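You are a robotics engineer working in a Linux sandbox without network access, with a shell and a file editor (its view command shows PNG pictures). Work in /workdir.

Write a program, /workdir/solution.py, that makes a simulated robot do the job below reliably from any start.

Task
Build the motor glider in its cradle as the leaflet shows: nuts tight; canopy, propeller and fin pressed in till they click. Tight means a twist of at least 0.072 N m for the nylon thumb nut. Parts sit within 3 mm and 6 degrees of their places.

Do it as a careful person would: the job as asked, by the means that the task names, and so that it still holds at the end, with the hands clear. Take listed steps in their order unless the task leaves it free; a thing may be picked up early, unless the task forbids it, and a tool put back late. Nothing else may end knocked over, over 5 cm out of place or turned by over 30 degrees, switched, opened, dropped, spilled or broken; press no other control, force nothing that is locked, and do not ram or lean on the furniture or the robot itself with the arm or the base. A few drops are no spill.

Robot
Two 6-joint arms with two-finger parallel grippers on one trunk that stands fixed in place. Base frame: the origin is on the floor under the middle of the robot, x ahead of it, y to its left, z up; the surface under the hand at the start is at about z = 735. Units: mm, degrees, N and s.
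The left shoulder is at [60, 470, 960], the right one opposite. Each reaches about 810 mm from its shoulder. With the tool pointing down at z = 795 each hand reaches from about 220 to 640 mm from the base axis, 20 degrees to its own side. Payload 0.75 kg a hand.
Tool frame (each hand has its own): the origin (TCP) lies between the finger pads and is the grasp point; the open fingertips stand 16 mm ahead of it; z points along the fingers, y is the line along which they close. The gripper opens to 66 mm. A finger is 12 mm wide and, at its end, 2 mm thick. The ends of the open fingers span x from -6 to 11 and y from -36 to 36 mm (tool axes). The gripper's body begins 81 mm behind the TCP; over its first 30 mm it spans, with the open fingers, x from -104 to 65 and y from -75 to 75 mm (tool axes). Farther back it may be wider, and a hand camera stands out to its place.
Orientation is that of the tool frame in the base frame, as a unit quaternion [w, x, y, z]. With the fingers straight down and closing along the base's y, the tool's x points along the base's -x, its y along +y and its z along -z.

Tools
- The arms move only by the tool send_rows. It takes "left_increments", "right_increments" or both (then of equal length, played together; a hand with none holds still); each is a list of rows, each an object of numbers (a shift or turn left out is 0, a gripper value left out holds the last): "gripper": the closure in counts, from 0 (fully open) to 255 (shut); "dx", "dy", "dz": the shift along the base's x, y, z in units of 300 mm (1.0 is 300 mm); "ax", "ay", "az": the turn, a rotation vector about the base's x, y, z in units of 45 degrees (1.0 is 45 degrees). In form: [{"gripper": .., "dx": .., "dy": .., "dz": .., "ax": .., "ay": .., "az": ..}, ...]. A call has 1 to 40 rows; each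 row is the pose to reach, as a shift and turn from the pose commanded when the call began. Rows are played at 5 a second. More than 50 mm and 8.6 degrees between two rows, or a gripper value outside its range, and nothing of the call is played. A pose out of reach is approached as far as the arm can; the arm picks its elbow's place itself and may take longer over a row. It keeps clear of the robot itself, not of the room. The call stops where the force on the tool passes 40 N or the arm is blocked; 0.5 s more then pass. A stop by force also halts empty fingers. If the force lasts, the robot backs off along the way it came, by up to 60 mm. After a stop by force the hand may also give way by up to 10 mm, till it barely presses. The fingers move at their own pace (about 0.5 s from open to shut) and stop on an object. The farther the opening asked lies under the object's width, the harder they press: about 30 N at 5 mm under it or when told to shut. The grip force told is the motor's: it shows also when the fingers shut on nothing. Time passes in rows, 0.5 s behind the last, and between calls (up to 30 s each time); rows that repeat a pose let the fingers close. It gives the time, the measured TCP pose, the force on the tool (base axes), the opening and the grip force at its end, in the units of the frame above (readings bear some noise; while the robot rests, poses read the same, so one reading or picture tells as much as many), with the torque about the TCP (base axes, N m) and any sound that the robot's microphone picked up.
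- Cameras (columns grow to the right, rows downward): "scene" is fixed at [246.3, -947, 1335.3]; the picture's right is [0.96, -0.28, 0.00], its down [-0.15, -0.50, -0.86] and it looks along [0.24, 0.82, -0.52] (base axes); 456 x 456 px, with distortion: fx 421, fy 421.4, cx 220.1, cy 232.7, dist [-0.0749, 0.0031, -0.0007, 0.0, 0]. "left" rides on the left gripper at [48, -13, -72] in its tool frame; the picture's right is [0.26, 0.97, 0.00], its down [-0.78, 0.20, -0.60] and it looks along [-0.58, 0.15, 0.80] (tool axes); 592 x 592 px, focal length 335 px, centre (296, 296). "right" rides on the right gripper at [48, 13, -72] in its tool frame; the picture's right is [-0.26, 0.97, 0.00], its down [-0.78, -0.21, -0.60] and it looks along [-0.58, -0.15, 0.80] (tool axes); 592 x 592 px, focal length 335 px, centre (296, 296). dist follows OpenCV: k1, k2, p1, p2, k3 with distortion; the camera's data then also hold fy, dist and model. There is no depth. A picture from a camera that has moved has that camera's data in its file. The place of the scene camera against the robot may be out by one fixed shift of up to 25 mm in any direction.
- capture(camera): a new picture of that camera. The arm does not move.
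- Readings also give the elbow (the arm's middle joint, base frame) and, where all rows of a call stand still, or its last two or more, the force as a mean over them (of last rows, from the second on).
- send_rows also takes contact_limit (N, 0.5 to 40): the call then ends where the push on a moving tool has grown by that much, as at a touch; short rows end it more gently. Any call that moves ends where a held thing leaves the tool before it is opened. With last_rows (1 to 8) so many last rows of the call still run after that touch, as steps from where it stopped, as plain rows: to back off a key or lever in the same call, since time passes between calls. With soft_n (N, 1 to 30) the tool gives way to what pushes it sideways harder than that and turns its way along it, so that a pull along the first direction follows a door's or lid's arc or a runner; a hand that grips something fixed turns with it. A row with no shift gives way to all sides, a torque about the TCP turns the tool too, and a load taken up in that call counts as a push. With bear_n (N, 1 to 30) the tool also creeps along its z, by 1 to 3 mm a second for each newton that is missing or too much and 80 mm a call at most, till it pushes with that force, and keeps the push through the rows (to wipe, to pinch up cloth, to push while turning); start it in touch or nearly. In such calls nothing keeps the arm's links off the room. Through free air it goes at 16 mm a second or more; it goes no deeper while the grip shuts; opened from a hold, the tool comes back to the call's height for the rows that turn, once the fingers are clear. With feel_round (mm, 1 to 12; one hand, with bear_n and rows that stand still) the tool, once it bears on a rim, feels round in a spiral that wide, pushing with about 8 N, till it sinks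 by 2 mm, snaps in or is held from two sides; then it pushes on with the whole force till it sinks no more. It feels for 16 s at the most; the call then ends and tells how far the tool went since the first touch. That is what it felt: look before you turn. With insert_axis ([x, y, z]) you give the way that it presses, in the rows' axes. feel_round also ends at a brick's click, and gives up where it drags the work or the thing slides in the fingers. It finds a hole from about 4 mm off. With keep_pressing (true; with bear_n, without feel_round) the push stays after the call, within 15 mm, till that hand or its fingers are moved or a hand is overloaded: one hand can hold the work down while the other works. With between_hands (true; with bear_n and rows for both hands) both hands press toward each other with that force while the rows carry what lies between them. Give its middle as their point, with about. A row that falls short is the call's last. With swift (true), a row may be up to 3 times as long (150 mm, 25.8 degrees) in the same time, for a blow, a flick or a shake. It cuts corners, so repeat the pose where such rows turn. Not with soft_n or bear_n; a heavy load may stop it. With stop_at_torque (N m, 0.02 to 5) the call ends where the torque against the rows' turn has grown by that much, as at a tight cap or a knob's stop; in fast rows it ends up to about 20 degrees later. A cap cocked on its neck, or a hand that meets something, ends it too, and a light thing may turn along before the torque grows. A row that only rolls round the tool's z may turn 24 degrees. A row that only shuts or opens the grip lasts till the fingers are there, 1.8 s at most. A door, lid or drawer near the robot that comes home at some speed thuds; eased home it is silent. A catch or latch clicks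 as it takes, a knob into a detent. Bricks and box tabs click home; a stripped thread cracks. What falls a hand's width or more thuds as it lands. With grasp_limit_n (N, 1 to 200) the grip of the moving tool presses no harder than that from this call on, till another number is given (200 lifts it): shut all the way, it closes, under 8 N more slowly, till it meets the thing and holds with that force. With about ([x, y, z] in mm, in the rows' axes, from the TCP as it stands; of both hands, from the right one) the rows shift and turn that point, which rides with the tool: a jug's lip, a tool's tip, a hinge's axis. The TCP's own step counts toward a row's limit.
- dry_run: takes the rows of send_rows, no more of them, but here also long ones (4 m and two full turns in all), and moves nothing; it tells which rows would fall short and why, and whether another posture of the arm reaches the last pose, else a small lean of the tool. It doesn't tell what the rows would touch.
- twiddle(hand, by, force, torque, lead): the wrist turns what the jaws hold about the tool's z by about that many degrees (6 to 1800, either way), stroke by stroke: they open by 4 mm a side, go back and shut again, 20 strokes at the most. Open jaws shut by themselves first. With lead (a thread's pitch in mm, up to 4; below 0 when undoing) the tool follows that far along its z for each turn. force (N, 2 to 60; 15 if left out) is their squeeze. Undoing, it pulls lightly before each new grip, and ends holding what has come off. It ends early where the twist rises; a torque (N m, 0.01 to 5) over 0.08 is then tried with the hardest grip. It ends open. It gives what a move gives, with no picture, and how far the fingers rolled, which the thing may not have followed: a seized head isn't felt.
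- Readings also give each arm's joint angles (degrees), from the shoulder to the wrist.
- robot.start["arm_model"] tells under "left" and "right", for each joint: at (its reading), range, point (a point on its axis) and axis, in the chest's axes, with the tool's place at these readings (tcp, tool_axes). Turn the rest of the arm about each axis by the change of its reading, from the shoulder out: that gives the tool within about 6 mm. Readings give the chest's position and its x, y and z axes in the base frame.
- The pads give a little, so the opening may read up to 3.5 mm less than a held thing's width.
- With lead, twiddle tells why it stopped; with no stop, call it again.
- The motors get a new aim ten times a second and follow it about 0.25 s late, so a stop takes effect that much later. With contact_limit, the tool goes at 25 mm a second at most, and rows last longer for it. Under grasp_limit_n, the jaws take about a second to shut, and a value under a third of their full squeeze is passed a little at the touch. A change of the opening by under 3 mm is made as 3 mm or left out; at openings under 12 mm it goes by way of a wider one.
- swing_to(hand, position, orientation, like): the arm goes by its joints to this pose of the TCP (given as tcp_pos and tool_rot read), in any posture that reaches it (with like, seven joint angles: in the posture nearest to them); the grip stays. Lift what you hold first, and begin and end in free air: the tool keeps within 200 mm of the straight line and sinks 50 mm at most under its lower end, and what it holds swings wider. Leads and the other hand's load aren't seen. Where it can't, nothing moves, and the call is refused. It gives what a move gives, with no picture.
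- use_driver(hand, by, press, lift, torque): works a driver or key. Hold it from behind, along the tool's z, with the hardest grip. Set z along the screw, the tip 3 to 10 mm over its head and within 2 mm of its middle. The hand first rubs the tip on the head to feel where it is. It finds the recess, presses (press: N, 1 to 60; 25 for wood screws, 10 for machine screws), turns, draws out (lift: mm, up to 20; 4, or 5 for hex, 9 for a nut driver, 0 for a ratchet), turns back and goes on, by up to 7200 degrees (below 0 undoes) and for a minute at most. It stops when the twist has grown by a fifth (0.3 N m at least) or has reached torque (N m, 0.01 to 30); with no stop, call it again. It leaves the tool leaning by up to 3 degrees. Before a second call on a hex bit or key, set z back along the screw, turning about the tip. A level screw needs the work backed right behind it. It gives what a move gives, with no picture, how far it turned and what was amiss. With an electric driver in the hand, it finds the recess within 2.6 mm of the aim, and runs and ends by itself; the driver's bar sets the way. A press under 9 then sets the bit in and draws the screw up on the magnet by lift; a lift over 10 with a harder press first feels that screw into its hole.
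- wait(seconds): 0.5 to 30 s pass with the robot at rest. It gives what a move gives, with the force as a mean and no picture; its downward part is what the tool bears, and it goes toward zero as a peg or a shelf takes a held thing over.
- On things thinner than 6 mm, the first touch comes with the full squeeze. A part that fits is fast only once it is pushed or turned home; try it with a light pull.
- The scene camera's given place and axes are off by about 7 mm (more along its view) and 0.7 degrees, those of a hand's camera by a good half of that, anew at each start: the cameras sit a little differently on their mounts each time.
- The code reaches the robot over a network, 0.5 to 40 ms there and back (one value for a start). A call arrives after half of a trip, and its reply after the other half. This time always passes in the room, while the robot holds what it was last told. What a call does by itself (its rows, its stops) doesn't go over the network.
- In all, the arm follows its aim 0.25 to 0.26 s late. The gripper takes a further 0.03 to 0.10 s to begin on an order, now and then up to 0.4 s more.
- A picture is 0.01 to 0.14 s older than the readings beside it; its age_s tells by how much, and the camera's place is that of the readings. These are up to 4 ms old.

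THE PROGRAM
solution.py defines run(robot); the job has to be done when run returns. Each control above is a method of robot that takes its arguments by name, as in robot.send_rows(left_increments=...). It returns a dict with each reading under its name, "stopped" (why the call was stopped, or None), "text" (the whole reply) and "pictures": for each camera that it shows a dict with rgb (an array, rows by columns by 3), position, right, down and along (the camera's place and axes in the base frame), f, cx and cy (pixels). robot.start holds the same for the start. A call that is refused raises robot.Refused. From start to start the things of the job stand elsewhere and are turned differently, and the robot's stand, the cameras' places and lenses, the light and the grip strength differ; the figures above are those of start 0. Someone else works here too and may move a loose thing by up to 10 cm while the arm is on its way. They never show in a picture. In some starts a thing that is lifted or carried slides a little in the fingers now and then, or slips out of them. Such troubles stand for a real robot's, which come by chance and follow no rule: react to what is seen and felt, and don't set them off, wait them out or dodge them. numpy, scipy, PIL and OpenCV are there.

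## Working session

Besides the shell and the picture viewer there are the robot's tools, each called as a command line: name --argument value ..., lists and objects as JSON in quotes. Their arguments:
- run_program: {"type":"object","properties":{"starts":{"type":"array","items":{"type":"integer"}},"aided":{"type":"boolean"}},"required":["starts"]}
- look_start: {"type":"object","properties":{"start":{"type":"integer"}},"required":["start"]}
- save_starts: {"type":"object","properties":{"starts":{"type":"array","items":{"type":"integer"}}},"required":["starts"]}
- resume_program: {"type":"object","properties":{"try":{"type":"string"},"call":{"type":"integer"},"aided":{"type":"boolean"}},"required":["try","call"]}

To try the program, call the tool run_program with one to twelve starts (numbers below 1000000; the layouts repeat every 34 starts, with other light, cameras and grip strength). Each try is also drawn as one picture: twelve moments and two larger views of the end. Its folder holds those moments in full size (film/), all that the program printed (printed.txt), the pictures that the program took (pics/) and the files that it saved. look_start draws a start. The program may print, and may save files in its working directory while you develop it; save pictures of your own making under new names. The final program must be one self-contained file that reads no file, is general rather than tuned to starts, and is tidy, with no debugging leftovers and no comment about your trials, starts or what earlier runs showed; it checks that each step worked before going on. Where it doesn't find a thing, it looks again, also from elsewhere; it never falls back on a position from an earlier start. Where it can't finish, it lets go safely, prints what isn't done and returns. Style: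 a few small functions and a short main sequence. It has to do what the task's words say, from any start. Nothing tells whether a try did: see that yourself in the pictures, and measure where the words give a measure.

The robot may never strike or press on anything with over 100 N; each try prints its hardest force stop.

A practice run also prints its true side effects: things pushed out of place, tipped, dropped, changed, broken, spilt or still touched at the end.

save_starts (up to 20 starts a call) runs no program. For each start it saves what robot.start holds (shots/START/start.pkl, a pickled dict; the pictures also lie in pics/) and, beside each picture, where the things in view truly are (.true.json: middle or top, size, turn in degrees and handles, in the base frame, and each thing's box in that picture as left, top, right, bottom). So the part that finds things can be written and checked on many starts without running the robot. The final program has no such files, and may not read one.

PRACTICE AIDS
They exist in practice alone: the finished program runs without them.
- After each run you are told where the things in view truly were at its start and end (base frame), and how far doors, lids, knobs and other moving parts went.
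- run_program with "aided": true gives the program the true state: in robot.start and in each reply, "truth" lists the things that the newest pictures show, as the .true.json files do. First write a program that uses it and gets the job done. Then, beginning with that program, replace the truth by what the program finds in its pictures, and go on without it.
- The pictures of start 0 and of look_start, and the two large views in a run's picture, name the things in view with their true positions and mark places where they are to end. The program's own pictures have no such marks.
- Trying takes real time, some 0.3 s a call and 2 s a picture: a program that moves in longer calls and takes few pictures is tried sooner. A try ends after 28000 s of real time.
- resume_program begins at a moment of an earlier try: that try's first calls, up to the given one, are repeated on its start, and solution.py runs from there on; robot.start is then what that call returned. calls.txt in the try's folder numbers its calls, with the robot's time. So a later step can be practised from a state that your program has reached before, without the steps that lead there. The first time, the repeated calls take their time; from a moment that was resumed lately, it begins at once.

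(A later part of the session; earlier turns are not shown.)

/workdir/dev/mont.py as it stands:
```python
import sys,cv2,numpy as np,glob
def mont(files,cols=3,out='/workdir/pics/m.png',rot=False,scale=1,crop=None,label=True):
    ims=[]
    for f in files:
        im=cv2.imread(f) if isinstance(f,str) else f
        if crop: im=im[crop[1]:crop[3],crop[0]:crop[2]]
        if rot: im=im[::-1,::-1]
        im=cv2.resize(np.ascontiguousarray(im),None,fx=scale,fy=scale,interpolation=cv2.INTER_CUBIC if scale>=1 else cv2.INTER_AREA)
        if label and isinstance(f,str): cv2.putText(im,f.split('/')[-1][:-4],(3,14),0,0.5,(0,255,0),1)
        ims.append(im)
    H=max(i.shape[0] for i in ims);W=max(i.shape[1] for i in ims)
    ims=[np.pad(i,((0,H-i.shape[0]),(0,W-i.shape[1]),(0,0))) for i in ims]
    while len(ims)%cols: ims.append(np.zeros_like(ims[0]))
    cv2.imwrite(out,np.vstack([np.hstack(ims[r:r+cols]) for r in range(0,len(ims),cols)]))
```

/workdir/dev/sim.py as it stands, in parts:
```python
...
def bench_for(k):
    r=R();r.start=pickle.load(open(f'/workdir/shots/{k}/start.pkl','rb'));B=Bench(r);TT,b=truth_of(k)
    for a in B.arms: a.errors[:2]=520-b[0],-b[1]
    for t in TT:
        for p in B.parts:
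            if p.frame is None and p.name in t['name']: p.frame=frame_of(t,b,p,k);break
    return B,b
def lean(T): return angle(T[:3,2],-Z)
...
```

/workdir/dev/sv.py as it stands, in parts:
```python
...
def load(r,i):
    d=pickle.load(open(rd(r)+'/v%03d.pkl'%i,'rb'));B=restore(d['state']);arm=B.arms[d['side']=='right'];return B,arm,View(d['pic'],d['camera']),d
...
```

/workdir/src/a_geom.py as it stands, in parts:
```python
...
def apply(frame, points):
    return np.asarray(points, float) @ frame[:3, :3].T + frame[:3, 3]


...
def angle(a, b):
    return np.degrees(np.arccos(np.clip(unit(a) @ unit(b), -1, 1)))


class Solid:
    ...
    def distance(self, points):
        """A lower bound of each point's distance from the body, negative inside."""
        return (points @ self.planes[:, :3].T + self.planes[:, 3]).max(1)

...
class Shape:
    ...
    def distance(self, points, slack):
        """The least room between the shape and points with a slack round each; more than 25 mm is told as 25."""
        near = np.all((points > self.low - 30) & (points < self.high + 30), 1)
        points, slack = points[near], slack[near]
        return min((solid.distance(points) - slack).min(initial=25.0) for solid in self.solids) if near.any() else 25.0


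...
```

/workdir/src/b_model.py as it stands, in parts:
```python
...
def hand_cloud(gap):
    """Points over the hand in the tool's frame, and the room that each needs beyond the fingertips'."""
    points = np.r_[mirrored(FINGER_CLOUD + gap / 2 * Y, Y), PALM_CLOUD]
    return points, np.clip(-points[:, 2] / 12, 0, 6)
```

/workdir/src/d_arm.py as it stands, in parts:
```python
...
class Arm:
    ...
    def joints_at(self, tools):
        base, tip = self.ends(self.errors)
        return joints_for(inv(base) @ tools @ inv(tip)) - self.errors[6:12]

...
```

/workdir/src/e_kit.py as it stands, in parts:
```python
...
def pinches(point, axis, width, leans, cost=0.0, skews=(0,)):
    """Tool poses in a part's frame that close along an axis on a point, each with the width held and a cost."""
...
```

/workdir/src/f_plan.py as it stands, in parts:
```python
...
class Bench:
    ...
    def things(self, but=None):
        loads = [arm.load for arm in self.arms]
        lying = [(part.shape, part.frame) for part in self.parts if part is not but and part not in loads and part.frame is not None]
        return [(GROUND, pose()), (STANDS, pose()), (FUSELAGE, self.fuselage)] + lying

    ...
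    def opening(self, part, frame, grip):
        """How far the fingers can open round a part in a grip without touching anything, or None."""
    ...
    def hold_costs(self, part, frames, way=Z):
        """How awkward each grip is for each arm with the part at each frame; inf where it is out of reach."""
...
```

```bash
cd /workdir; for f in harness x1 x4 x5 sv sim why; do echo "#### $f"; cat dev/$f.py; done; cat dev/lg; cat solution.py
```

```text
#### harness
import sys,os,pickle,time,re
sys.path[:0]=['/workdir/src','/workdir/dev']
import numpy as np
np.set_printoptions(precision=2,suppress=True,linewidth=200)
import a_geom,d_arm,f_plan
from a_geom import *
S=dict(n=0,t=0,truth={},views=0,bench=None,tag='')
def fmt(a): return '%.2f'%a if isinstance(a,(float,np.floating)) else re.sub(r'\s+',' ',str(a))
def say(*a):
    with open('log.txt','a') as f: f.write('%d %.0fs v%d '%(S['n'],S['t'],S['views']-1)+' '.join(map(fmt,a))+'\n')
a_geom.HOOKS[:]=[say]
class Logged:
    def __init__(s,r): s.r=r;s.start=r.start;s.Refused=r.Refused;s.keep(r.start)
    def keep(s,r):
        for t in r.get('truth') or []: S['truth'][t['name']]=[u for u in r['truth'] if u['name']==t['name']]
    def __getattr__(s,name):
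        def call(**k):
            r=getattr(s.r,name)(**k);S['n']+=1;S['t']=r.get('time',S['t']);s.keep(r)
            extra={a:b for a,b in r.items() if not a.startswith(('left','right','chest','time','text','stopped','pictures','truth','stops so','taken'))}
            if r.get('stopped') or extra: say('!!',r.get('stopped') or '',extra)
            if name!='capture':
                with open('calls.pkl','ab') as f: pickle.dump((S['n'],name,k,{a:b for a,b in r.items() if a not in('pictures','truth')}),f)
            return r
        return call
if not hasattr(d_arm.Arm,'look0'):
    d_arm.Arm.look0=d_arm.Arm.look
def look(self,picture=None):
    picture=picture or self.robot.capture(camera=self.side)['pictures'][self.side]
    n=len(self.sightings);e=self.errors;v=self.look0(picture);B=S['bench']
    if len(self.sightings)>n: say('look',self.side[0],'new',between(self.tool_at(self.joints,e)@self.mount,self.sightings[-1][1]),'res',between(v.camera,self.sightings[-1][1]))
    else: say('look',self.side[0],'no grid')
    dump(B,'v%03d.pkl'%S['views'],dict(pic=picture,camera=v.camera,side=self.side,truth=dict(S['truth'])));S['views']+=1
    return v
d_arm.Arm.look=look
def state(B):
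    return dict(fuselage=B.fuselage,parts=[{k:v for k,v in p.__dict__.items() if k in('frame','done','sure','seat')} for p in B.parts],
      arms=[{k:(B.parts.index(v) if k=='load' and v is not None else v) for k,v in a.__dict__.items() if k!='robot'} for a in B.arms],extra={k:v for k,v in B.__dict__.items() if k not in('arms','parts','fuselage')})
def dump(B,name,more={}):
    pickle.dump(dict(state=state(B),n=S['n'],**more),open(name,'wb'))
def restore(st,robot=None):
    B=f_plan.Bench.__new__(f_plan.Bench);B.parts=f_plan.kit();B.fuselage=st['fuselage'];B.arms=[];B.__dict__.update(st.get('extra',{}))
    for p,d in zip(B.parts,st['parts']): p.__dict__.update({k:v for k,v in d.items() if k!='seat' or 'seat2' in st.get('extra',{})})
    for d in st['arms']:
        a=d_arm.Arm.__new__(d_arm.Arm);a.aim=None;a.__dict__.update(d);a.robot=robot
        if a.load is not None: a.load=B.parts[a.load]
        B.arms.append(a)
    return B
def checkpoint(name): say('CHECKPOINT',name,S['n']);dump(S['bench'],'cp_%s.pkl'%name);print('cp',name,S['n'],end='; ')
def begin(robot,resume=None):
    R=Logged(robot)
    if resume:
        d=pickle.load(open(resume,'rb'));B=restore(d['state'],R);S['n']=d['n']
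    else: B=f_plan.Bench(R)
    B.seat2=1;S['bench']=B;return R,B
def origin():
    for n,o in (('blue project board',(0,0)),('glider fuselage',(15,-4)),('glider wing',(-115,0)),('glider fin',(100,-388))):
        if n in S['truth']: return np.round((np.array(S['truth'][n][0]['centre'][:2])-o-(5,0))/10)*10+(5,0)
def from_truth(B,only=None):
    b=origin()
    for name in('battery','receiver','servo','canopy','nut'):
        P=[p for p in B.parts if p.name==name and not p.done and (only is None or p is only)];T=[t for n,l in S['truth'].items() if name in n for t in l if t['centre'][2]<790]
        for p,t in zip(P,T): p.frame=pose((t['centre'][0]-b[0],t['centre'][1]-b[1],t['foot_top_z'][0]-747),(0,0,t['yaw']+90))
def truth(name):
    b=origin();return [(np.array(t['centre'])-np.r_[b,747],t['yaw']+90,t['tilt'],np.array(t['foot_top_z'])-747) for n,l in S['truth'].items() if name in n for t in l]
#### x1
from harness import *
from h_job import *
def view_pose(arm,target,dist=260,az=0,el=62):
    along=rot(az*Z)@rot(el*Y)@X;R=rot(az*Z)@rot((el-53)*Y)@np.diag([-1.,1,-1])
    return pose(np.array(target)-dist*along-R@arm.mount[:3,3],R)
def startup(B):
    for arm in B.arms:
        v=arm.look(arm.robot.start['pictures'][arm.side]);arm.find_fingers(v)
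    for arm,s in zip(B.arms[::-1],(-1,1)):
        for (t,az,el),gap in zip((((-20,120*s,0),-45*s,60),((0,300*s,0),15*s,70),((20,330*s,0),-10*s,50)),(66,30,66)):
            g=view_pose(arm,t,300,az,el);say('spare',spare(arm.joints_at(g)));B.travel(arm,g,gap);v=arm.look();arm.find_fingers(v);say('mount',between(arm.given_mount,arm.mount))
def run(robot):
    R,B=begin(robot);startup(B);checkpoint('seen')
    from_truth(B)
    for part in B.parts[:4]:
        if part.name=='servo':
            park(B,B.arms[0]) if part is B.parts[2] else 0
            arm=B.arms[1];B.travel(arm,view_pose(arm,(-50,-330,0),300,0,70),66);arm.look();from_truth(B,part)
        arm,grip,a,b,last=B.plan(part);say('plan',part.name,arm.side,grip,last)
        pick(B,arm,part,grip,a)
        mouth,goal=seat(B,arm,part,b);checkpoint('over%d'%B.parts.index(part))
        arm.settle(goal(2.5),mouth(2.5)[:3,3],.3)
        for h in (-1,-4,-7,-10,-12,-14):
            arm.glide(goal(h),step=2);say('push',h,between(mouth(h),arm.tool@arm.hold),arm.force)
            if arm.force[2]>10: break
        v=arm.look();measure_load(B,arm,v,spread(1.5,.3,1.5,.5,4,.5));measure_fuselage(B,arm,v,mouth(0)[:3,3]);say('seated',between(B.fuselage@inv(FUSELAGE_HOME)@b,arm.tool@arm.hold))
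        part.frame=arm.tool@arm.hold;arm.grip(part.widths[grip]+7);arm.load=None;part.done=True
        arm.glide(pose(20*Z)@arm.tool@pose(-25*Z));v=arm.look();measure(B,arm,v,part);say('truth',truth(part.name))
#### x4
from harness import *
from h_job import *
from x1 import startup,view_pose
def off(B,arm): p=arm.load;return between(seat_at(B,p,0),arm.tool@arm.hold)
def insert(B,arm,part,forces):
    mouth=seat_at(B,part,part.depth)[:3,3];inn=min(4,part.depth)
    for k in range(6):
        if k: arm.close_in(holding(B,arm,part.depth+6),5,part.way)
        arm.close_in(holding(B,arm,part.depth-inn),inn+5,part.way);m=off(B,arm);say('peck',m,arm.force)
        if m[:3]@part.way<part.depth-inn+2: break
    for F in forces:
        r=arm.push(holding(B,arm,0),-F*part.way,mouth);say('push',F,off(B,arm),arm.force,r['text'][-0:0])
    arm.relax();v=arm.look();measure_load(B,arm,v,spread(1,.3,1,.5,2,.5));measure_fuselage(B,arm,v,mouth);say('seated',off(B,arm))
def release(B,arm,part,width):
    part.frame=arm.tool@arm.hold;arm.grip(min(width+9,66));arm.load=None;part.done=True
    arm.glide(pose(35*Z)@arm.tool);v=arm.look();measure(B,arm,v,part);say('ended',between(seat_at(B,part,0),part.frame),'truth',truth(part.name))
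def fetch(B,part):
    if part.frame is None or part.name in('canopy','nut','servo'):
        T=truth(part.name);from_truth(B,part)
    while True:
        arm,grip,a,b,last=B.plan(part);say('plan',part.name,arm.side,grip,last,'lean',angle((b@part.grips[grip])[:3,2],-Z),arm.joints_at(b@part.grips[grip]))
        other=B.arms[arm is B.arms[0]]
        if abs(other.tool[1,3])<400 or other.tool[2,3]<150: park(B,other)
        pick(B,arm,part,grip,a);hover(B,arm,part,b);checkpoint('over%d'%B.parts.index(part));return arm,grip
def run(robot):
    R,B=begin(robot,'/workdir/runs/009_start0/cp_seen.pkl');from_truth(B)
    for part in B.parts[:4]:
        arm,grip=fetch(B,part);insert(B,arm,part,(2,5));release(B,arm,part,part.widths[grip])
    fetch(B,B.parts[4])
#### x5
from x4 import *
def run(robot):
    R,B=begin(robot,'/workdir/runs/020_start0/cp_over1.pkl');arm=B.arms[0];part=arm.load;D=part.depth
    for method in ('scrub','tilt','feel'):
      for o in ((1.2,1.2),(-1.2,1.2),(1.2,-1.2),(-1.2,-1.2),(0,0))[:5 if method!='feel' else 2]:
        arm.glide(holding(B,arm,D+25));v=arm.look();mouth=seat_at(B,part,D)[:3,3];measure_fuselage(B,arm,v,mouth);measure_load(B,arm,v,spread(.3,.3,.3,.3,1,.3))
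        mouth=seat_at(B,part,D)[:3,3];at=lambda h:pose((*o,0))@holding(B,arm,D+h);rad=rot(arm.joints[0]*Z)@X;tan=np.cross(Z,rad)
        if method=='tilt':
            s=np.array([-1,-1]);corner=mouth+(7*s[0],11*s[1],0);tl=lambda T,k,d:moved(T,np.r_[-d*s,0,-4*s[1]*k,6*s[0]*k,0],corner)
            arm.close_in(tl(at(6),1,1.8),5);arm.close_in(tl(at(6),1,1.8),5);arm.close_in(tl(at(-5),1,1.8),10);say('touch',between(tl(at(0),1,1.8),arm.tool,corner),arm.force)
            arm.aim=tool_for(arm.joints_at(tl(at(-5),1,1.8)));arm.push(tl(at(-5),1,-1),np.r_[.7*s,-.5],corner,8);say('drag',between(tl(at(0),1,0),arm.tool,corner)+np.r_[o,0,0,0,0],arm.force)
        else:
            arm.close_in(at(6),5);arm.close_in(at(6),5);arm.close_in(at(-5),10);say('touch',off(B,arm),arm.force)
            arm.aim=tool_for(arm.joints_at(at(-5)))
        if method=='scrub':
            n=np.arange(1,33);st=np.outer(3*np.sin(n*np.pi/2),rad)+np.outer(7*np.sin(n*2*np.pi/32),tan)-np.outer(n/16,Z);arm.step(np.c_[st,0*st]);say('scrubbed',off(B,arm),arm.force)
        if method=='feel':
            r=arm.read(R.send_rows(left_increments=[dict(dx=0)]*2,bear_n=3,feel_round=3,insert_axis=[0,0,-1]));say(r['text'][:0],'felt',off(B,arm),arm.force);arm.aim=None
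        else: arm.push(holding(B,arm,0),-1*Z,mouth)
        say('==',method,o,off(B,arm),arm.force);arm.relax()
#### sv
"""sv.py run v1 v2 ...: draws logged views with the model edges (state of the next view's dump if it exists)"""
from dv import *
from harness import restore
from h_job import *
def rd(r): return sorted(glob.glob(f'/workdir/runs/{r}*'))[0]
def load(r,i):
    d=pickle.load(open(rd(r)+'/v%03d.pkl'%i,'rb'));B=restore(d['state']);arm=B.arms[d['side']=='right'];return B,arm,View(d['pic'],d['camera']),d
if __name__=='__main__':
    ims=[];A=sys.argv[2:];size=int(A.pop(0)[1:]) if A[0][0]=='s' else 592
    for a in A:
        i,*f=a.split(':');B,arm,v,d=load(sys.argv[1],int(i));items=[(FUSELAGE,FUSELAGE_HOME if 'h' in f else B.fuselage),arm.hand]+[(p.shape,arm.tool@arm.hold if p is arm.load else p.frame) for p in B.parts if p.frame is not None]
        box=None
        for z in f:
            if z.isdigit(): w=int(z);c=v.project(apply(arm.tool,PINCH+(0,0,8)));x0,y0=np.clip(c-w/2,0,592-w).astype(int);box=(x0,y0,w,w)
        ims.append(lab(draw(v,[] if 'n' in f else items,box=box or (0,0,592,592),size=size,gam=.8),a))
    n=min(len(ims),max(1,1500//size));ims+=[0*ims[0]]*(-len(ims)%n)
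    cv2.imwrite('/workdir/pics/m.png',np.vstack([np.hstack(ims[i:i+n]) for i in range(0,len(ims),n)]))
#### sim
from dv import *
from f_plan import *
class R: pass
def truth_of(k):
    TT={}
    for f in glob.glob(f'/workdir/shots/{k}/pics/*.true.json'):
        for t in json.load(open(f))['things']: TT[t['name'],tuple(t['centre'])]=t
    TT=list(TT.values())
    b=np.array([np.array(t['centre'][:2])-o for t in TT for n,o in (('fuselage',(15,-4)),('wing',(-115,0)),('fin',(100,-388))) if n in t['name']][0])
    return TT,b
def frame_of(t,b,part,k=0):
    rest=part.rests[0]
    if t['tilt']>60 and part.name!='propeller':
        rest=part.rests[3+k%2] if part.name=='receiver' and t['foot_top_z'][1]-t['foot_top_z'][0]>20 else part.rests[1+k%2]
    z=-12 if t['foot_top_z'][0]<740 and not 5<t['tilt']<60 else 0
    return pose((t['centre'][0]-b[0],t['centre'][1]-b[1],z),(0,0,t['yaw']+90))@rest
def bench_for(k):
    r=R();r.start=pickle.load(open(f'/workdir/shots/{k}/start.pkl','rb'));B=Bench(r);TT,b=truth_of(k)
    for a in B.arms: a.errors[:2]=520-b[0],-b[1]
    for t in TT:
        for p in B.parts:
            if p.frame is None and p.name in t['name']: p.frame=frame_of(t,b,p,k);break
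    return B,b
def lean(T): return angle(T[:3,2],-Z)
if __name__=='__main__':
  for k in map(int,sys.argv[1:]) if sys.argv[1:] else range(34):
    B,b=bench_for(k);out=[]
    for p in B.parts[:-3]+B.parts[-2:]+B.parts[-3:-2]:
        if p.frame is None: out.append(p.name[:3]+':?');continue
        s='';t=time.time()
        try:
            for i in range(4):
                arm,g,a,e,last=B.plan(p);s+='%s%s%d/%d'%(arm.side[0].upper(),'xyz'[np.abs(p.grips[g,:3,1]).argmax()],lean(a@p.grips[g]),lean(e@p.grips[g]));p.frame=e
                if last: break
        except Trouble: s+='FAIL';p.frame=B.fuselage@p.seat
        out.append(p.name[:3]+':'+s+('(%.0fs)'%(time.time()-t) if time.time()-t>2 else ''))
    print(k,b.astype(int),' '.join(out),flush=True)
#### why
from sim import *
def why(B,p,frames,way=Z,n=4):
    C=B.hold_costs(p,frames,way);idx=np.argsort(C,axis=None);names=['ground','stands','fus']+[q.name for q in B.parts if q is not p and q.frame is not None];R=[]
    for i in idx[:400]:
        f,a,g=np.unravel_index(i,C.shape)
        if np.isinf(C[f,a,g]): break
        tool=frames[f]@p.grips[g];pts,sl=hand_cloud(p.widths[g]+7);own=p.shape.distance(apply(p.grips[g],hand_cloud(p.widths[g]+1.5)[0]),0*sl)
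        d=[(min((s.distance(apply(inv(fr)@tool,pts))-sl).min() for s in sh.solids),nm,sh,fr) for (sh,fr),nm in zip(B.things(p),names)];m=min(d,key=lambda e:e[0])
        w=np.min([s.distance(apply(inv(m[3])@tool,pts))-sl for s in m[2].solids],0).argmin()
        R.append((min(m[0],own*10),'LR'[a],'lean %.0f'%lean(tool),'xz %.2f'%tool[2,0],'own %.1f'%own,m[1],'%.1f'%m[0],pts[w].round(0),'cost %.1f'%C[f,a,g]))
    print('  n',np.isfinite(C).sum())
    for r in sorted(R,key=lambda r:-r[0])[:n]: print('   ',*r[1:])
for arg in sys.argv[1:]:
    k,i=map(int,arg.split(':'));B,b=bench_for(k);p=B.parts[i]
    for q in B.parts[:min(i,8)]: q.frame=B.fuselage@q.seat
    print(k,p.name,'board',p.frame[:3,3].round(0),'base',p.frame[:2,3]+b,'yaw %.0f'%heading(p.frame));why(B,p,p.frame@p.twins,n=2);why(B,p,B.fuselage@p.seat@p.twins,p.way,n=1)
#!/bin/bash
# usage: lg [n-th last] ; prints the log without look lines
d=$(ls -d /workdir/runs/* | tail -${1:-1} | head -1); echo $d; grep -v ' look . new' $d/log.txt | cut -d' ' -f1,3- | sed 's/array//g; s/np.float64//g' | cut -c1-${W:-170}
import sys;sys.path[:0]=['/workdir/src','/workdir/dev'];sys.dont_write_bytecode=True
from x5 import run
```

View /workdir/start0/pics/000_scene.png

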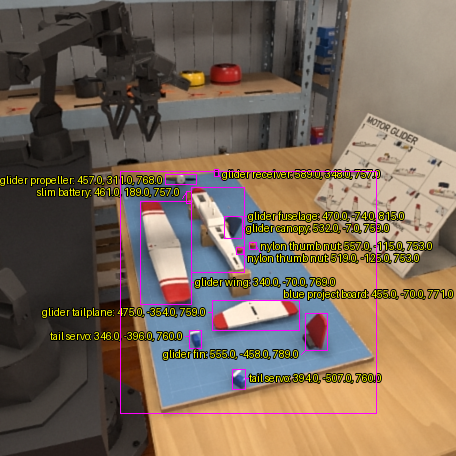

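```bash
cd /workdir; cat dev/dv.py | head -40; timeout 550 python dev/sim.py 2>&1 | tail -40
```

```text
import sys;sys.path[:0]=['/workdir/src','/workdir/dev']
import pickle,glob,time,json
from c_view import *
from mont import mont
np.set_printoptions(precision=2,suppress=True,linewidth=170)
def lab(im,t,y=16):
    im=np.ascontiguousarray(im);cv2.putText(im,t,(3,y),0,0.5,(0,255,0),1);return im
def sd(*a): return np.diag(np.array(a,float)**2)
def draw(v,items,others=(),sc=2,gam=0.7,box=None,size=None,pad=25,reach=3):
    S=[]
    for sh,fr in items:
        p,t,ti=v.samples(sh,fr,[o for o in list(others)+list(items) if o[0] is not sh])
        if len(p)==0: continue
        px,o=v.across(apply(fr,p),t@fr[:3,:3].T);S.append((px,o,v.edges(px,o,ti,reach)))
    if box is None:
        if size and S:
            a=np.vstack([s[0] for s in S]);c=(a.min(0)+a.max(0))/2;w=min(int((a.max(0)-a.min(0)).max()+2*pad),592);x0,y0=np.clip(c-w/2,0,592-w).astype(int);box=(x0,y0,w,w)
        else: box=(0,0,592,592)
    x0,y0,w,h=box
    if size: sc=size/w
    im=cv2.resize(v.rgb[y0:y0+h,x0:x0+w,::-1],(int(round(w*sc)),int(round(h*sc))),interpolation=cv2.INTER_CUBIC);im=(255*(np.clip(im,0,255)/255)**gam).astype('u1')
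    f=lambda p:tuple(int(round(16*((a-b+.5)*sc-.5))) for a,b in zip(p,(x0,y0)))
    for px,o,e in S:
        for a,b,c in zip(px,o,e):
            cv2.circle(im,f(a),16,(0,0,255) if np.isnan(c) else (0,255,0) if abs(c)<1 else (0,255,255),-1,cv2.LINE_AA,4)
    return im
def calib(make,p0,obs,prior,reaches=(6,4,3,2,2),verbose=True):
    """make(p, ob)->Shape; obs: list of dict(v, key, others); poses: shared dict in each ob['poses'][key]=(frame, guess, spread)"""
    names=list(p0);p=np.array([p0[k] for k in names],float);pp=p.copy();pr=np.array([1/prior.get(k,prior['*'])**2 for k in names])
    P=obs[0]['poses'];keys=list(P);n=len(p)
    for reach in reaches:
        H=np.zeros((n+6*len(keys),)*2);b=np.zeros(len(H));allr=[];cache={}
        def shapes(ob):
            k=ob.get('sk')
            if k not in cache: cache[k]=[make(dict(zip(names,p+d)),ob) for d in np.vstack([np.zeros(n),0.02*np.eye(n)])]
            return cache[k]
        for ob in obs:
            v=ob['v'];fr=P[ob['key']][0];sh=shapes(ob);pts,tan,ti=v.samples(sh[0],fr,ob.get('others',()))
            if 'sel' in ob: k=ob['sel'](pts);pts,tan,ti=pts[k],tan[k],ti[k]
            if len(pts)<6: continue
0 [455 -70] bat:Lx4/4 rec:Lx9/9 ser:Ry4/4 ser:Ry4/4 can:FAIL(3s) pro:Lx8/0 tai:Ry0/0 fin:Rx0/0 nut:Rx4/4 nut:Rx9/9 win:Ry45/45
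1 [505 -70] bat:Lx9/9 rec:Lx25/25 ser:Ry4/4 ser:Ry0/0 can:Lx14/14 pro:Lx8/0 tai:Ry0/0 fin:Rx0/0 nut:? nut:? win:Ry54/54
2 [505 -70] bat:Lx9/9 rec:Lx19/19 ser:Ry4/4 ser:FAIL can:Lx4/4Lx14/14 pro:Lx8/0 tai:Ry0/0 fin:Rx0/0 nut:Lx25/25 nut:Rx9/9 win:Ry54/54
3 [555 -20] bat:Ly9/9 rec:Ly19/19Lx25/25 ser:Ry25/25 ser:Rx4/4Ry14/14 can:Lx9/9Lx19/19 pro:Lx9/4 tai:Ry0/0 fin:Rx9/9 nut:Lx25/25 nut:FAIL win:Ry54/54
4 [555 -20] bat:Lx14/14 rec:Ly9/9Lx25/25 ser:Rx0/0Ry25/25 ser:Ry29/29 can:Lx19/19Lx19/19 pro:Lx9/4 tai:Ry0/0 fin:Rx9/9 nut:FAIL nut:? win:Ry54/54
5 [555 -20] bat:Lx14/14 rec:Ly35/34Lx25/25 ser:Ry25/25 ser:Ry14/14 can:Lx4/4Lx19/19 pro:Lx9/4 tai:Ry0/0 fin:Rx9/9 nut:FAIL(7s) nut:FAIL(5s) win:Ry54/54
6 [455 -70] bat:Lx0/0 rec:FAIL ser:Ry0/0 ser:Ry4/4 can:Lx4/4 pro:Lx8/0 tai:Ry0/0 fin:Rx0/0 nut:Lx14/14 nut:? win:Ry45/45
7 [505 -20] bat:Ly9/9 rec:Lx9/9 ser:Ry9/9 ser:Ry4/4 can:Lx4/4 pro:Lx8/0 tai:Ry0/0 fin:Rx0/0 nut:Lx14/14 nut:FAIL(3s) win:Ry54/54
8 [555  80] bat:Lx0/0 rec:? ser:Ry0/0Ly29/29 ser:Ry54/54 can:Lx4/4 pro:Lx8/0 tai:Ry4/4 fin:FAIL nut:Lx19/19 nut:Rx50/50 win:FAIL
9 [555 -20] bat:Ly0/0Ly45/45 rec:Ly14/14Lx25/25 ser:Ry25/25 ser:Ry14/14 can:Lx19/19 pro:Lx9/4 tai:Ry0/0 fin:Rx9/9 nut:? nut:? win:Ry54/54
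10 [555 -20] bat:Lx14/14 rec:Ly35/34Lx25/25 ser:Ry25/25 ser:Ry14/14 can:Lx29/29Lx19/19 pro:Lx9/4 tai:Ry0/0 fin:Rx9/9 nut:FAIL nut:? win:Ry54/54
11 [555 -20] bat:Lx14/14 rec:Ly14/14Lx25/25 ser:Ry25/25 ser:Ry14/14 can:Lx39/39Lx19/19 pro:Lx9/4 tai:Ry0/0 fin:Rx9/9 nut:Lx25/25 nut:Rx29/29 win:Ry54/54
12 [555 -20] bat:Lx14/14 rec:Lx25/25 ser:Ry25/25 ser:Ry14/14 can:Lx35/35Lx19/19 pro:Lx9/4 tai:Ry0/0 fin:Rx9/9 nut:Lx24/25 nut:? win:Ry54/54
13 [555 -20] bat:Lx14/14 rec:Lx25/25 ser:Ry25/25 ser:Ry14/14 can:Lx34/34Lx19/19 pro:Lx9/4 tai:Ry0/0 fin:Rx9/9 nut:Lx25/25 nut:FAIL win:Ry54/54
14 [555 -20] bat:Ly9/9 rec:Ly19/19Lx25/25 ser:Ry25/25 ser:Ry14/14 can:Lx19/19 pro:Lx9/4 tai:Ry0/0 fin:Rx9/9 nut:FAIL nut:FAIL win:Ry54/54
15 [555 -20] bat:Lx14/14 rec:Ly0/0Ly45/45Lx25/25 ser:Ry25/25 ser:Ry14/14 can:Lx19/19 pro:Lx9/4 tai:Ry0/0 fin:Rx9/9 nut:? nut:? win:Ry54/54
16 [555 -20] bat:Ly45/45 rec:Lx25/25 ser:Ry34/34 ser:Ry19/19 can:Lx29/29Lx19/19 pro:Lx9/4 tai:Ry0/0 fin:Rx9/9 nut:Lx25/25 nut:FAIL(10s) win:Ry54/54
17 [555 -20] bat:Lx14/14 rec:Ly19/19Lx25/25 ser:Ry25/25 ser:Ry14/14 can:Lx35/35Lx19/19 pro:Lx9/4 tai:Ry0/0 fin:Rx9/9 nut:Lx25/25 nut:Rx29/29 win:Ry54/54
18 [505 -70] bat:Lx9/9 rec:Lx19/19 ser:Rx14/14Ry4/4 ser:Ry41/39 can:Lx14/14 pro:Lx8/0 tai:Ry0/0 fin:Rx0/0 nut:FAIL nut:FAIL(4s) win:Ry54/54
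19 [555 -20] bat:Lx14/14 rec:Lx25/25 ser:Ry25/25 ser:Ry14/14 can:Lx34/34 pro:Lx9/4 tai:Ry0/0 fin:Rx9/9 nut:Lx25/25 nut:Rx29/29 win:Ry54/54
20 [455 -70] bat:Lx0/0 rec:Ly45/45Lx9/9 ser:Ry29/29 ser:Ry0/0 can:FAIL(3s) pro:Lx8/0 tai:Ry0/0 fin:Rx0/0 nut:Lx14/14 nut:Rx45/45 win:Ry45/45
21 [555 -20] bat:Lx14/14 rec:Lx25/25 ser:Ry34/34 ser:Ry14/14 can:Lx19/19 pro:Lx9/4 tai:Ry0/0 fin:Rx9/9 nut:FAIL(6s) nut:FAIL win:Ry54/54
22 [555  80] bat:Lx0/0 rec:FAIL ser:Ry0/0Ly29/29 ser:Rx0/0Ry54/54 can:Lx0/0 pro:Lx8/0 tai:Ry4/4 fin:FAIL nut:Lx34/34 nut:FAIL(3s) win:FAIL
23 [455 -70] bat:Lx4/4 rec:Lx9/9 ser:Ry0/0 ser:Ry0/0 can:FAIL(3s) pro:Lx8/0 tai:Ry0/0 fin:Rx0/0 nut:Lx14/14 nut:Rx0/0 win:Ry45/45
24 [555 -20] bat:Lx14/14 rec:FAIL ser:Ry25/25 ser:Ry14/14 can:Lx29/29Lx19/19 pro:Lx9/4 tai:Ry0/0 fin:Rx9/9 nut:FAIL nut:? win:Ry54/54
25 [555  30] bat:Ly45/45 rec:Lx14/14 ser:Ry0/0Ry39/39 ser:Rx4/4Ry29/29 can:Lx29/29Lx4/4 pro:Lx8/0 tai:Ry4/4 fin:Rx19/19 nut:Lx19/19 nut:Rx40/39 win:Ry54/54
26 [555 -20] bat:Lx14/14 rec:? ser:Ry24/25 ser:Ry14/14 can:Lx4/4Lx19/19 pro:Lx9/4 tai:Ry0/0 fin:Rx9/9 nut:Lx25/25 nut:? win:Ry54/54
27 [555  80] bat:Lx0/0 rec:Ly19/19Lx4/4 ser:Ry19/19Lx34/34 ser:Ry0/0Ly39/39 can:Lx4/4 pro:Lx8/0 tai:Ry4/4 fin:FAIL nut:FAIL(4s) nut:FAIL win:FAIL
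28 [555 -20] bat:Lx14/14 rec:Lx25/25 ser:Rx0/0Ry25/25 ser:Ry14/14 can:Lx25/25 pro:Lx9/4 tai:Ry0/0 fin:Rx9/9 nut:FAIL nut:FAIL win:Ry54/54
29 [505 -70] bat:Lx9/9 rec:? ser:Ry4/4 ser:Ry4/4 can:Lx14/14 pro:Lx8/0 tai:Ry0/0 fin:Rx0/0 nut:Lx24/25 nut:? win:Ry54/54
30 [505 -20] bat:Lx4/4 rec:Lx45/45 ser:Ry9/9 ser:Ry4/4 can:Lx4/4 pro:Lx8/0 tai:Ry0/0 fin:Rx0/0 nut:Lx19/19 nut:? win:Ry54/54
31 [555 -20] bat:Lx14/14 rec:Ly25/25Lx25/25 ser:Ry25/25 ser:Ry14/14 can:Lx14/14Lx19/19 pro:Lx9/4 tai:Ry0/0 fin:Rx9/9 nut:FAIL nut:? win:Ry54/54
32 [555  80] bat:Lx4/4 rec:Lx14/14 ser:Ry19/19Lx34/34 ser:Ry54/54 can:Lx0/0 pro:Lx8/0 tai:Ry4/4 fin:FAIL nut:FAIL nut:? win:FAIL
33 [555 -20] bat:Ly9/9 rec:? ser:Ry25/25 ser:Ry14/14 can:Lx19/19Lx19/19 pro:Lx9/4 tai:Ry0/0 fin:Rx9/9 nut:Lx45/45 nut:? win:Ry54/54
```

```bash
cd /workdir; cat > dev/t8.py <<'E'
from sim import *
B,b=bench_for(11);p=B.parts[8]
for x in (-140,-160,-185,-200):
  for y in (3,5,6):
    for g,w,c in pinches((x,y,0.073*(-x-16)-2),Y,59,(0,15,30))[::2]:
        d=[]
        for s in (0,1):
            for gap in np.arange(50,70,.5):
                pts=(FINGER_CLOUD+gap/2*Y)*(1,1-2*s,1)
                if p.shape.distance(apply(g,pts),np.zeros(len(pts)))>0: break
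            d.append(gap)
        print(x,y,round(angle(g[:3,2],-Z)),d,end=' | ')
    print()
E
python dev/t8.py; ls shots/11/pics; python - <<'E'
import json
for t in json.load(open('/workdir/shots/0/pics/000_scene.true.json'))['things']: print({k:v for k,v in t.items() if k not in('box',)})
E
```

```text
-140 3 0 [np.float64(63.0), np.float64(56.5)] | -140 3 15 [np.float64(64.5), np.float64(60.5)] | -140 3 30 [np.float64(65.0), np.float64(61.0)] | 
-140 5 0 [np.float64(59.0), np.float64(60.5)] | -140 5 15 [np.float64(60.5), np.float64(64.5)] | -140 5 30 [np.float64(61.0), np.float64(65.0)] | 
-140 6 0 [np.float64(57.0), np.float64(62.5)] | -140 6 15 [np.float64(58.5), np.float64(66.5)] | -140 6 30 [np.float64(59.0), np.float64(67.0)] | 
-160 3 0 [np.float64(61.0), np.float64(55.5)] | -160 3 15 [np.float64(63.5), np.float64(55.5)] | -160 3 30 [np.float64(63.0), np.float64(57.0)] | 
-160 5 0 [np.float64(57.0), np.float64(59.5)] | -160 5 15 [np.float64(59.5), np.float64(59.5)] | -160 5 30 [np.float64(59.0), np.float64(61.0)] | 
-160 6 0 [np.float64(55.0), np.float64(61.5)] | -160 6 15 [np.float64(57.5), np.float64(61.5)] | -160 6 30 [np.float64(57.0), np.float64(63.0)] | 
-185 3 0 [np.float64(59.0), np.float64(53.5)] | -185 3 15 [np.float64(61.5), np.float64(51.0)] | -185 3 30 [np.float64(61.0), np.float64(53.5)] | 
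-185 5 0 [np.float64(55.0), np.float64(57.5)] | -185 5 15 [np.float64(57.5), np.float64(55.0)] | -185 5 30 [np.float64(57.0), np.float64(57.5)] | 
-185 6 0 [np.float64(53.0), np.float64(59.5)] | -185 6 15 [np.float64(55.5), np.float64(57.0)] | -185 6 30 [np.float64(55.0), np.float64(59.5)] | 
-200 3 0 [np.float64(57.5), np.float64(51.5)] | -200 3 15 [np.float64(60.5), np.float64(50.0)] | -200 3 30 [np.float64(59.5), np.float64(50.0)] | 
-200 5 0 [np.float64(53.5), np.float64(55.5)] | -200 5 15 [np.float64(56.5), np.float64(54.0)] | -200 5 30 [np.float64(55.5), np.float64(54.0)] | 
-200 6 0 [np.float64(51.5), np.float64(57.5)] | -200 6 15 [np.float64(54.5), np.float64(56.0)] | -200 6 30 [np.float64(53.5), np.float64(56.0)] | 
000_left.json
000_left.png
000_left.true.json
000_right.json
000_right.png
000_right.true.json
000_scene.json
000_scene.png
000_scene.true.json
{'name': 'slim battery', 'centre': [461.0, 189.0, 757.0], 'size': [44.0, 16.0, 20.0], 'yaw': 68.0, 'tilt': 0, 'foot_top_z': [747.0, 767.0]}
{'name': 'glider receiver', 'centre': [589.0, 348.0, 757.0], 'size': [22.0, 14.0, 20.0], 'yaw': 80.0, 'tilt': 0, 'foot_top_z': [747.0, 767.0]}
{'name': 'tail servo', 'centre': [394.0, -507.0, 760.0], 'size': [22.0, 18.0, 26.0], 'yaw': 123.0, 'tilt': 0, 'foot_top_z': [747.0, 773.0]}
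{'name': 'tail servo', 'centre': [346.0, -396.0, 760.0], 'size': [22.0, 18.0, 26.0], 'yaw': 98.0, 'tilt': 0, 'foot_top_z': [747.0, 773.0]}
{'name': 'glider wing', 'centre': [340.0, -70.0, 769.0], 'size': [78.0, 462.0, 20.0], 'yaw': 0.0, 'tilt': 0, 'foot_top_z': [759.0, 779.0]}
{'name': 'glider tailplane', 'centre': [475.0, -354.0, 759.0], 'size': [59.0, 172.0, 5.0], 'yaw': -90.0, 'tilt': 0, 'foot_top_z': [757.0, 762.0]}
{'name': 'glider canopy', 'centre': [532.0, -7.0, 759.0], 'size': [92.0, 44.0, 25.0], 'yaw': -123.0, 'tilt': 0, 'foot_top_z': [747.0, 772.0]}
{'name': 'nylon thumb nut', 'centre': [519.0, -125.0, 753.0], 'size': [16.0, 16.0, 12.0], 'yaw': 34.0, 'tilt': 0, 'foot_top_z': [747.0, 759.0]}
{'name': 'nylon thumb nut', 'centre': [557.0, -115.0, 753.0], 'size': [16.0, 16.0, 12.0], 'yaw': -164.0, 'tilt': 0, 'foot_top_z': [747.0, 759.0]}
{'name': 'glider fin', 'centre': [555.0, -458.0, 789.0], 'size': [66.0, 5.0, 84.0], 'yaw': -90.0, 'tilt': 0, 'foot_top_z': [747.0, 831.0]}
{'name': 'glider propeller', 'centre': [457.0, 311.0, 768.0], 'size': [108.0, 26.0, 45.0], 'yaw': -180.0, 'tilt': 90, 'foot_top_z': [747.0, 789.0]}
{'name': 'glider fuselage', 'centre': [470.0, -74.0, 815.0], 'size': [407.0, 44.0, 64.0], 'yaw': -90.0, 'tilt': 0, 'foot_top_z': [783.0, 847.0]}
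{'name': 'blue project board', 'centre': [455.0, -70.0, 771.0], 'size': [900.0, 390.0, 72.0], 'yaw': -90.0, 'tilt': 0, 'foot_top_z': [735.0, 807.0]}
```

```bash
cd /workdir; cat > dev/t8.py <<'E'
from sim import *
for k in (11,8):
  B,b=bench_for(k);p=B.parts[8]
  for q in B.parts[:8]: q.frame=B.fuselage@q.seat
  C=B.hold_costs(p,[p.frame,B.fuselage@p.seat])
  for g in range(0,46):
    if np.isfinite(C[:,1,g]).all() or g in(22,23): print(k,g,round(lean(p.frame@p.grips[g])),C[:,1,g],B.opening(p,p.frame,g),B.opening(p,B.fuselage@p.seat,g),round(p.shape.distance(apply(p.grips[g],hand_cloud(60.5)[0]),0*hand_cloud(60.5)[1]),1),B.arms[1].joints_at(B.fuselage@p.seat@p.grips[g]).round())
E
python dev/t8.py
```

```text
11 0 55 [5.13 5.17] 66.0 66.0 0.3 [ 73.  46.  78. -66.  59. 111.]
11 2 50 [4.25 4.31] None 66.0 0.3 [ 71.  45.  76. -60.  57. 105.]
11 4 45 [3.47 3.55] None 66.0 0.2 [ 70.  44.  75. -53.  56.  99.]
11 5 45 [3.48 3.55] None 66.0 0.6 [ 71.  44.  76. -53.  56. -80.]
11 6 40 [2.79 2.86] None 66.0 0.3 [ 68.  44.  73. -46.  57.  92.]
11 7 40 [2.79 2.86] None 66.0 0.3 [ 69.  44.  74. -46.  56. -86.]
11 8 35 [2.21 2.27] None 66.0 0.4 [ 67.  44.  70. -39.  58.  86.]
11 9 35 [2.21 2.26] None 66.0 0.3 [ 68.  44.  71. -39.  57. -93.]
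11 10 30 [1.7  1.75] None 66.0 0.5 [ 65.  44.  67. -32.  59.  80.]
11 11 30 [1.7  1.75] None 66.0 0.3 [ 66.  44.  69. -32.  59. -99.]
11 12 25 [1.26 1.32] None 66.0 0.6 [ 64.  45.  64. -25.  62.  74.]
11 13 25 [1.27 1.32] None 66.0 0.5 [  64.   45.   65.  -26.   61. -105.]
11 14 20 [0.9  0.98] None 66.0 0.5 [ 62.  47.  60. -19.  65.  69.]
11 15 20 [0.9  0.97] None 66.0 0.5 [  63.   46.   62.  -20.   64. -110.]
11 16 15 [0.6  0.73] None 66.0 0.2 [ 60.  48.  55. -14.  69.  65.]
11 17 15 [0.6  0.71] None 66.0 0.2 [  61.   47.   57.  -14.   68. -114.]
11 18 10 [0.38 0.57] None 66.0 0.6 [59. 51. 50. -9. 74. 61.]
11 19 10 [0.38 0.55] None 66.0 0.4 [  60.   50.   53.   -9.   73. -118.]
11 20 5 [0.27 0.53] None 66.0 0.7 [57. 54. 44. -4. 80. 58.]
11 21 5 [0.26 0.49] None 66.0 0.3 [  58.   52.   47.   -4.   78. -121.]
11 22 0 [0.24 0.94] None 66.0 1.0 [56. 58. 36.  0. 86. 56.]
11 23 0 [0.23 0.62] None 66.0 0.3 [  56.   56.   40.    0.   84. -124.]
8 22 0 [0.35  inf] None 66.0 1.0 [61. 71. 11.  0. 98. 61.]
8 23 0 [0.33  inf] None 66.0 0.3 [  61.   71.   11.    0.   98. -119.]
```

```bash
cd /workdir; cat > dev/t8.py <<'E'
from sim import *
B,b=bench_for(11);p=B.parts[8]
for q in B.parts[:8]: q.frame=B.fuselage@q.seat
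pts,sl=hand_cloud(66);w=apply(p.frame@p.grips[22],pts)
for sh,fr in B.things(p):
    d=np.min([s.distance(apply(inv(fr),w))-sl for s in sh.solids],0);print(round(d.min(),1),w[d.argmin()],pts[d.argmin()],fr[:3,3])
E
python dev/t8.py
```

```text
20.6 [-152.  -180.    20.6] [-0.8 33.  15. ] [0. 0. 0.]
48.0 [ -59.   -162.91  107.93] [-17.89 -60.   -72.33] [0. 0. 0.]
46.6 [ -44.  -156.8  116.6] [-24. -75. -81.] [15.  0.  0.]
199.3 [-93.  -74.8 135.6] [-106.  -26. -100.] [ 15. 136.  54.]
181.9 [-93.  -74.8 135.6] [-106.  -26. -100.] [15. 96. 54.]
93.0 [-93.  -74.8 135.6] [-106.  -26. -100.] [ 15. -39.  54.]
71.0 [ -59.  -153.8   90.6] [-27. -60. -55.] [ 15. -71.  54.]
146.1 [-93.  -74.8 135.6] [-106.  -26. -100.] [ 15.  123.3  64. ]
256.8 [-93.  -74.8 185.6] [-106.  -26. -150.] [ 15. 200.  56.]
-5.1 [ -64.43 -193.09   66.49] [ 12.29 -54.57 -30.89] [  15. -176.   64.]
50.5 [ -44.  -156.8  150.6] [ -24.  -75. -115.] [  15. -176.   53.]
412.8 [-93.  -74.8 185.6] [-106.  -26. -150.] [101. 305.   0.]
282.7 [ -44.  -204.8  116.6] [ 24. -75. -81.] [ 170. -410.    0.]
```

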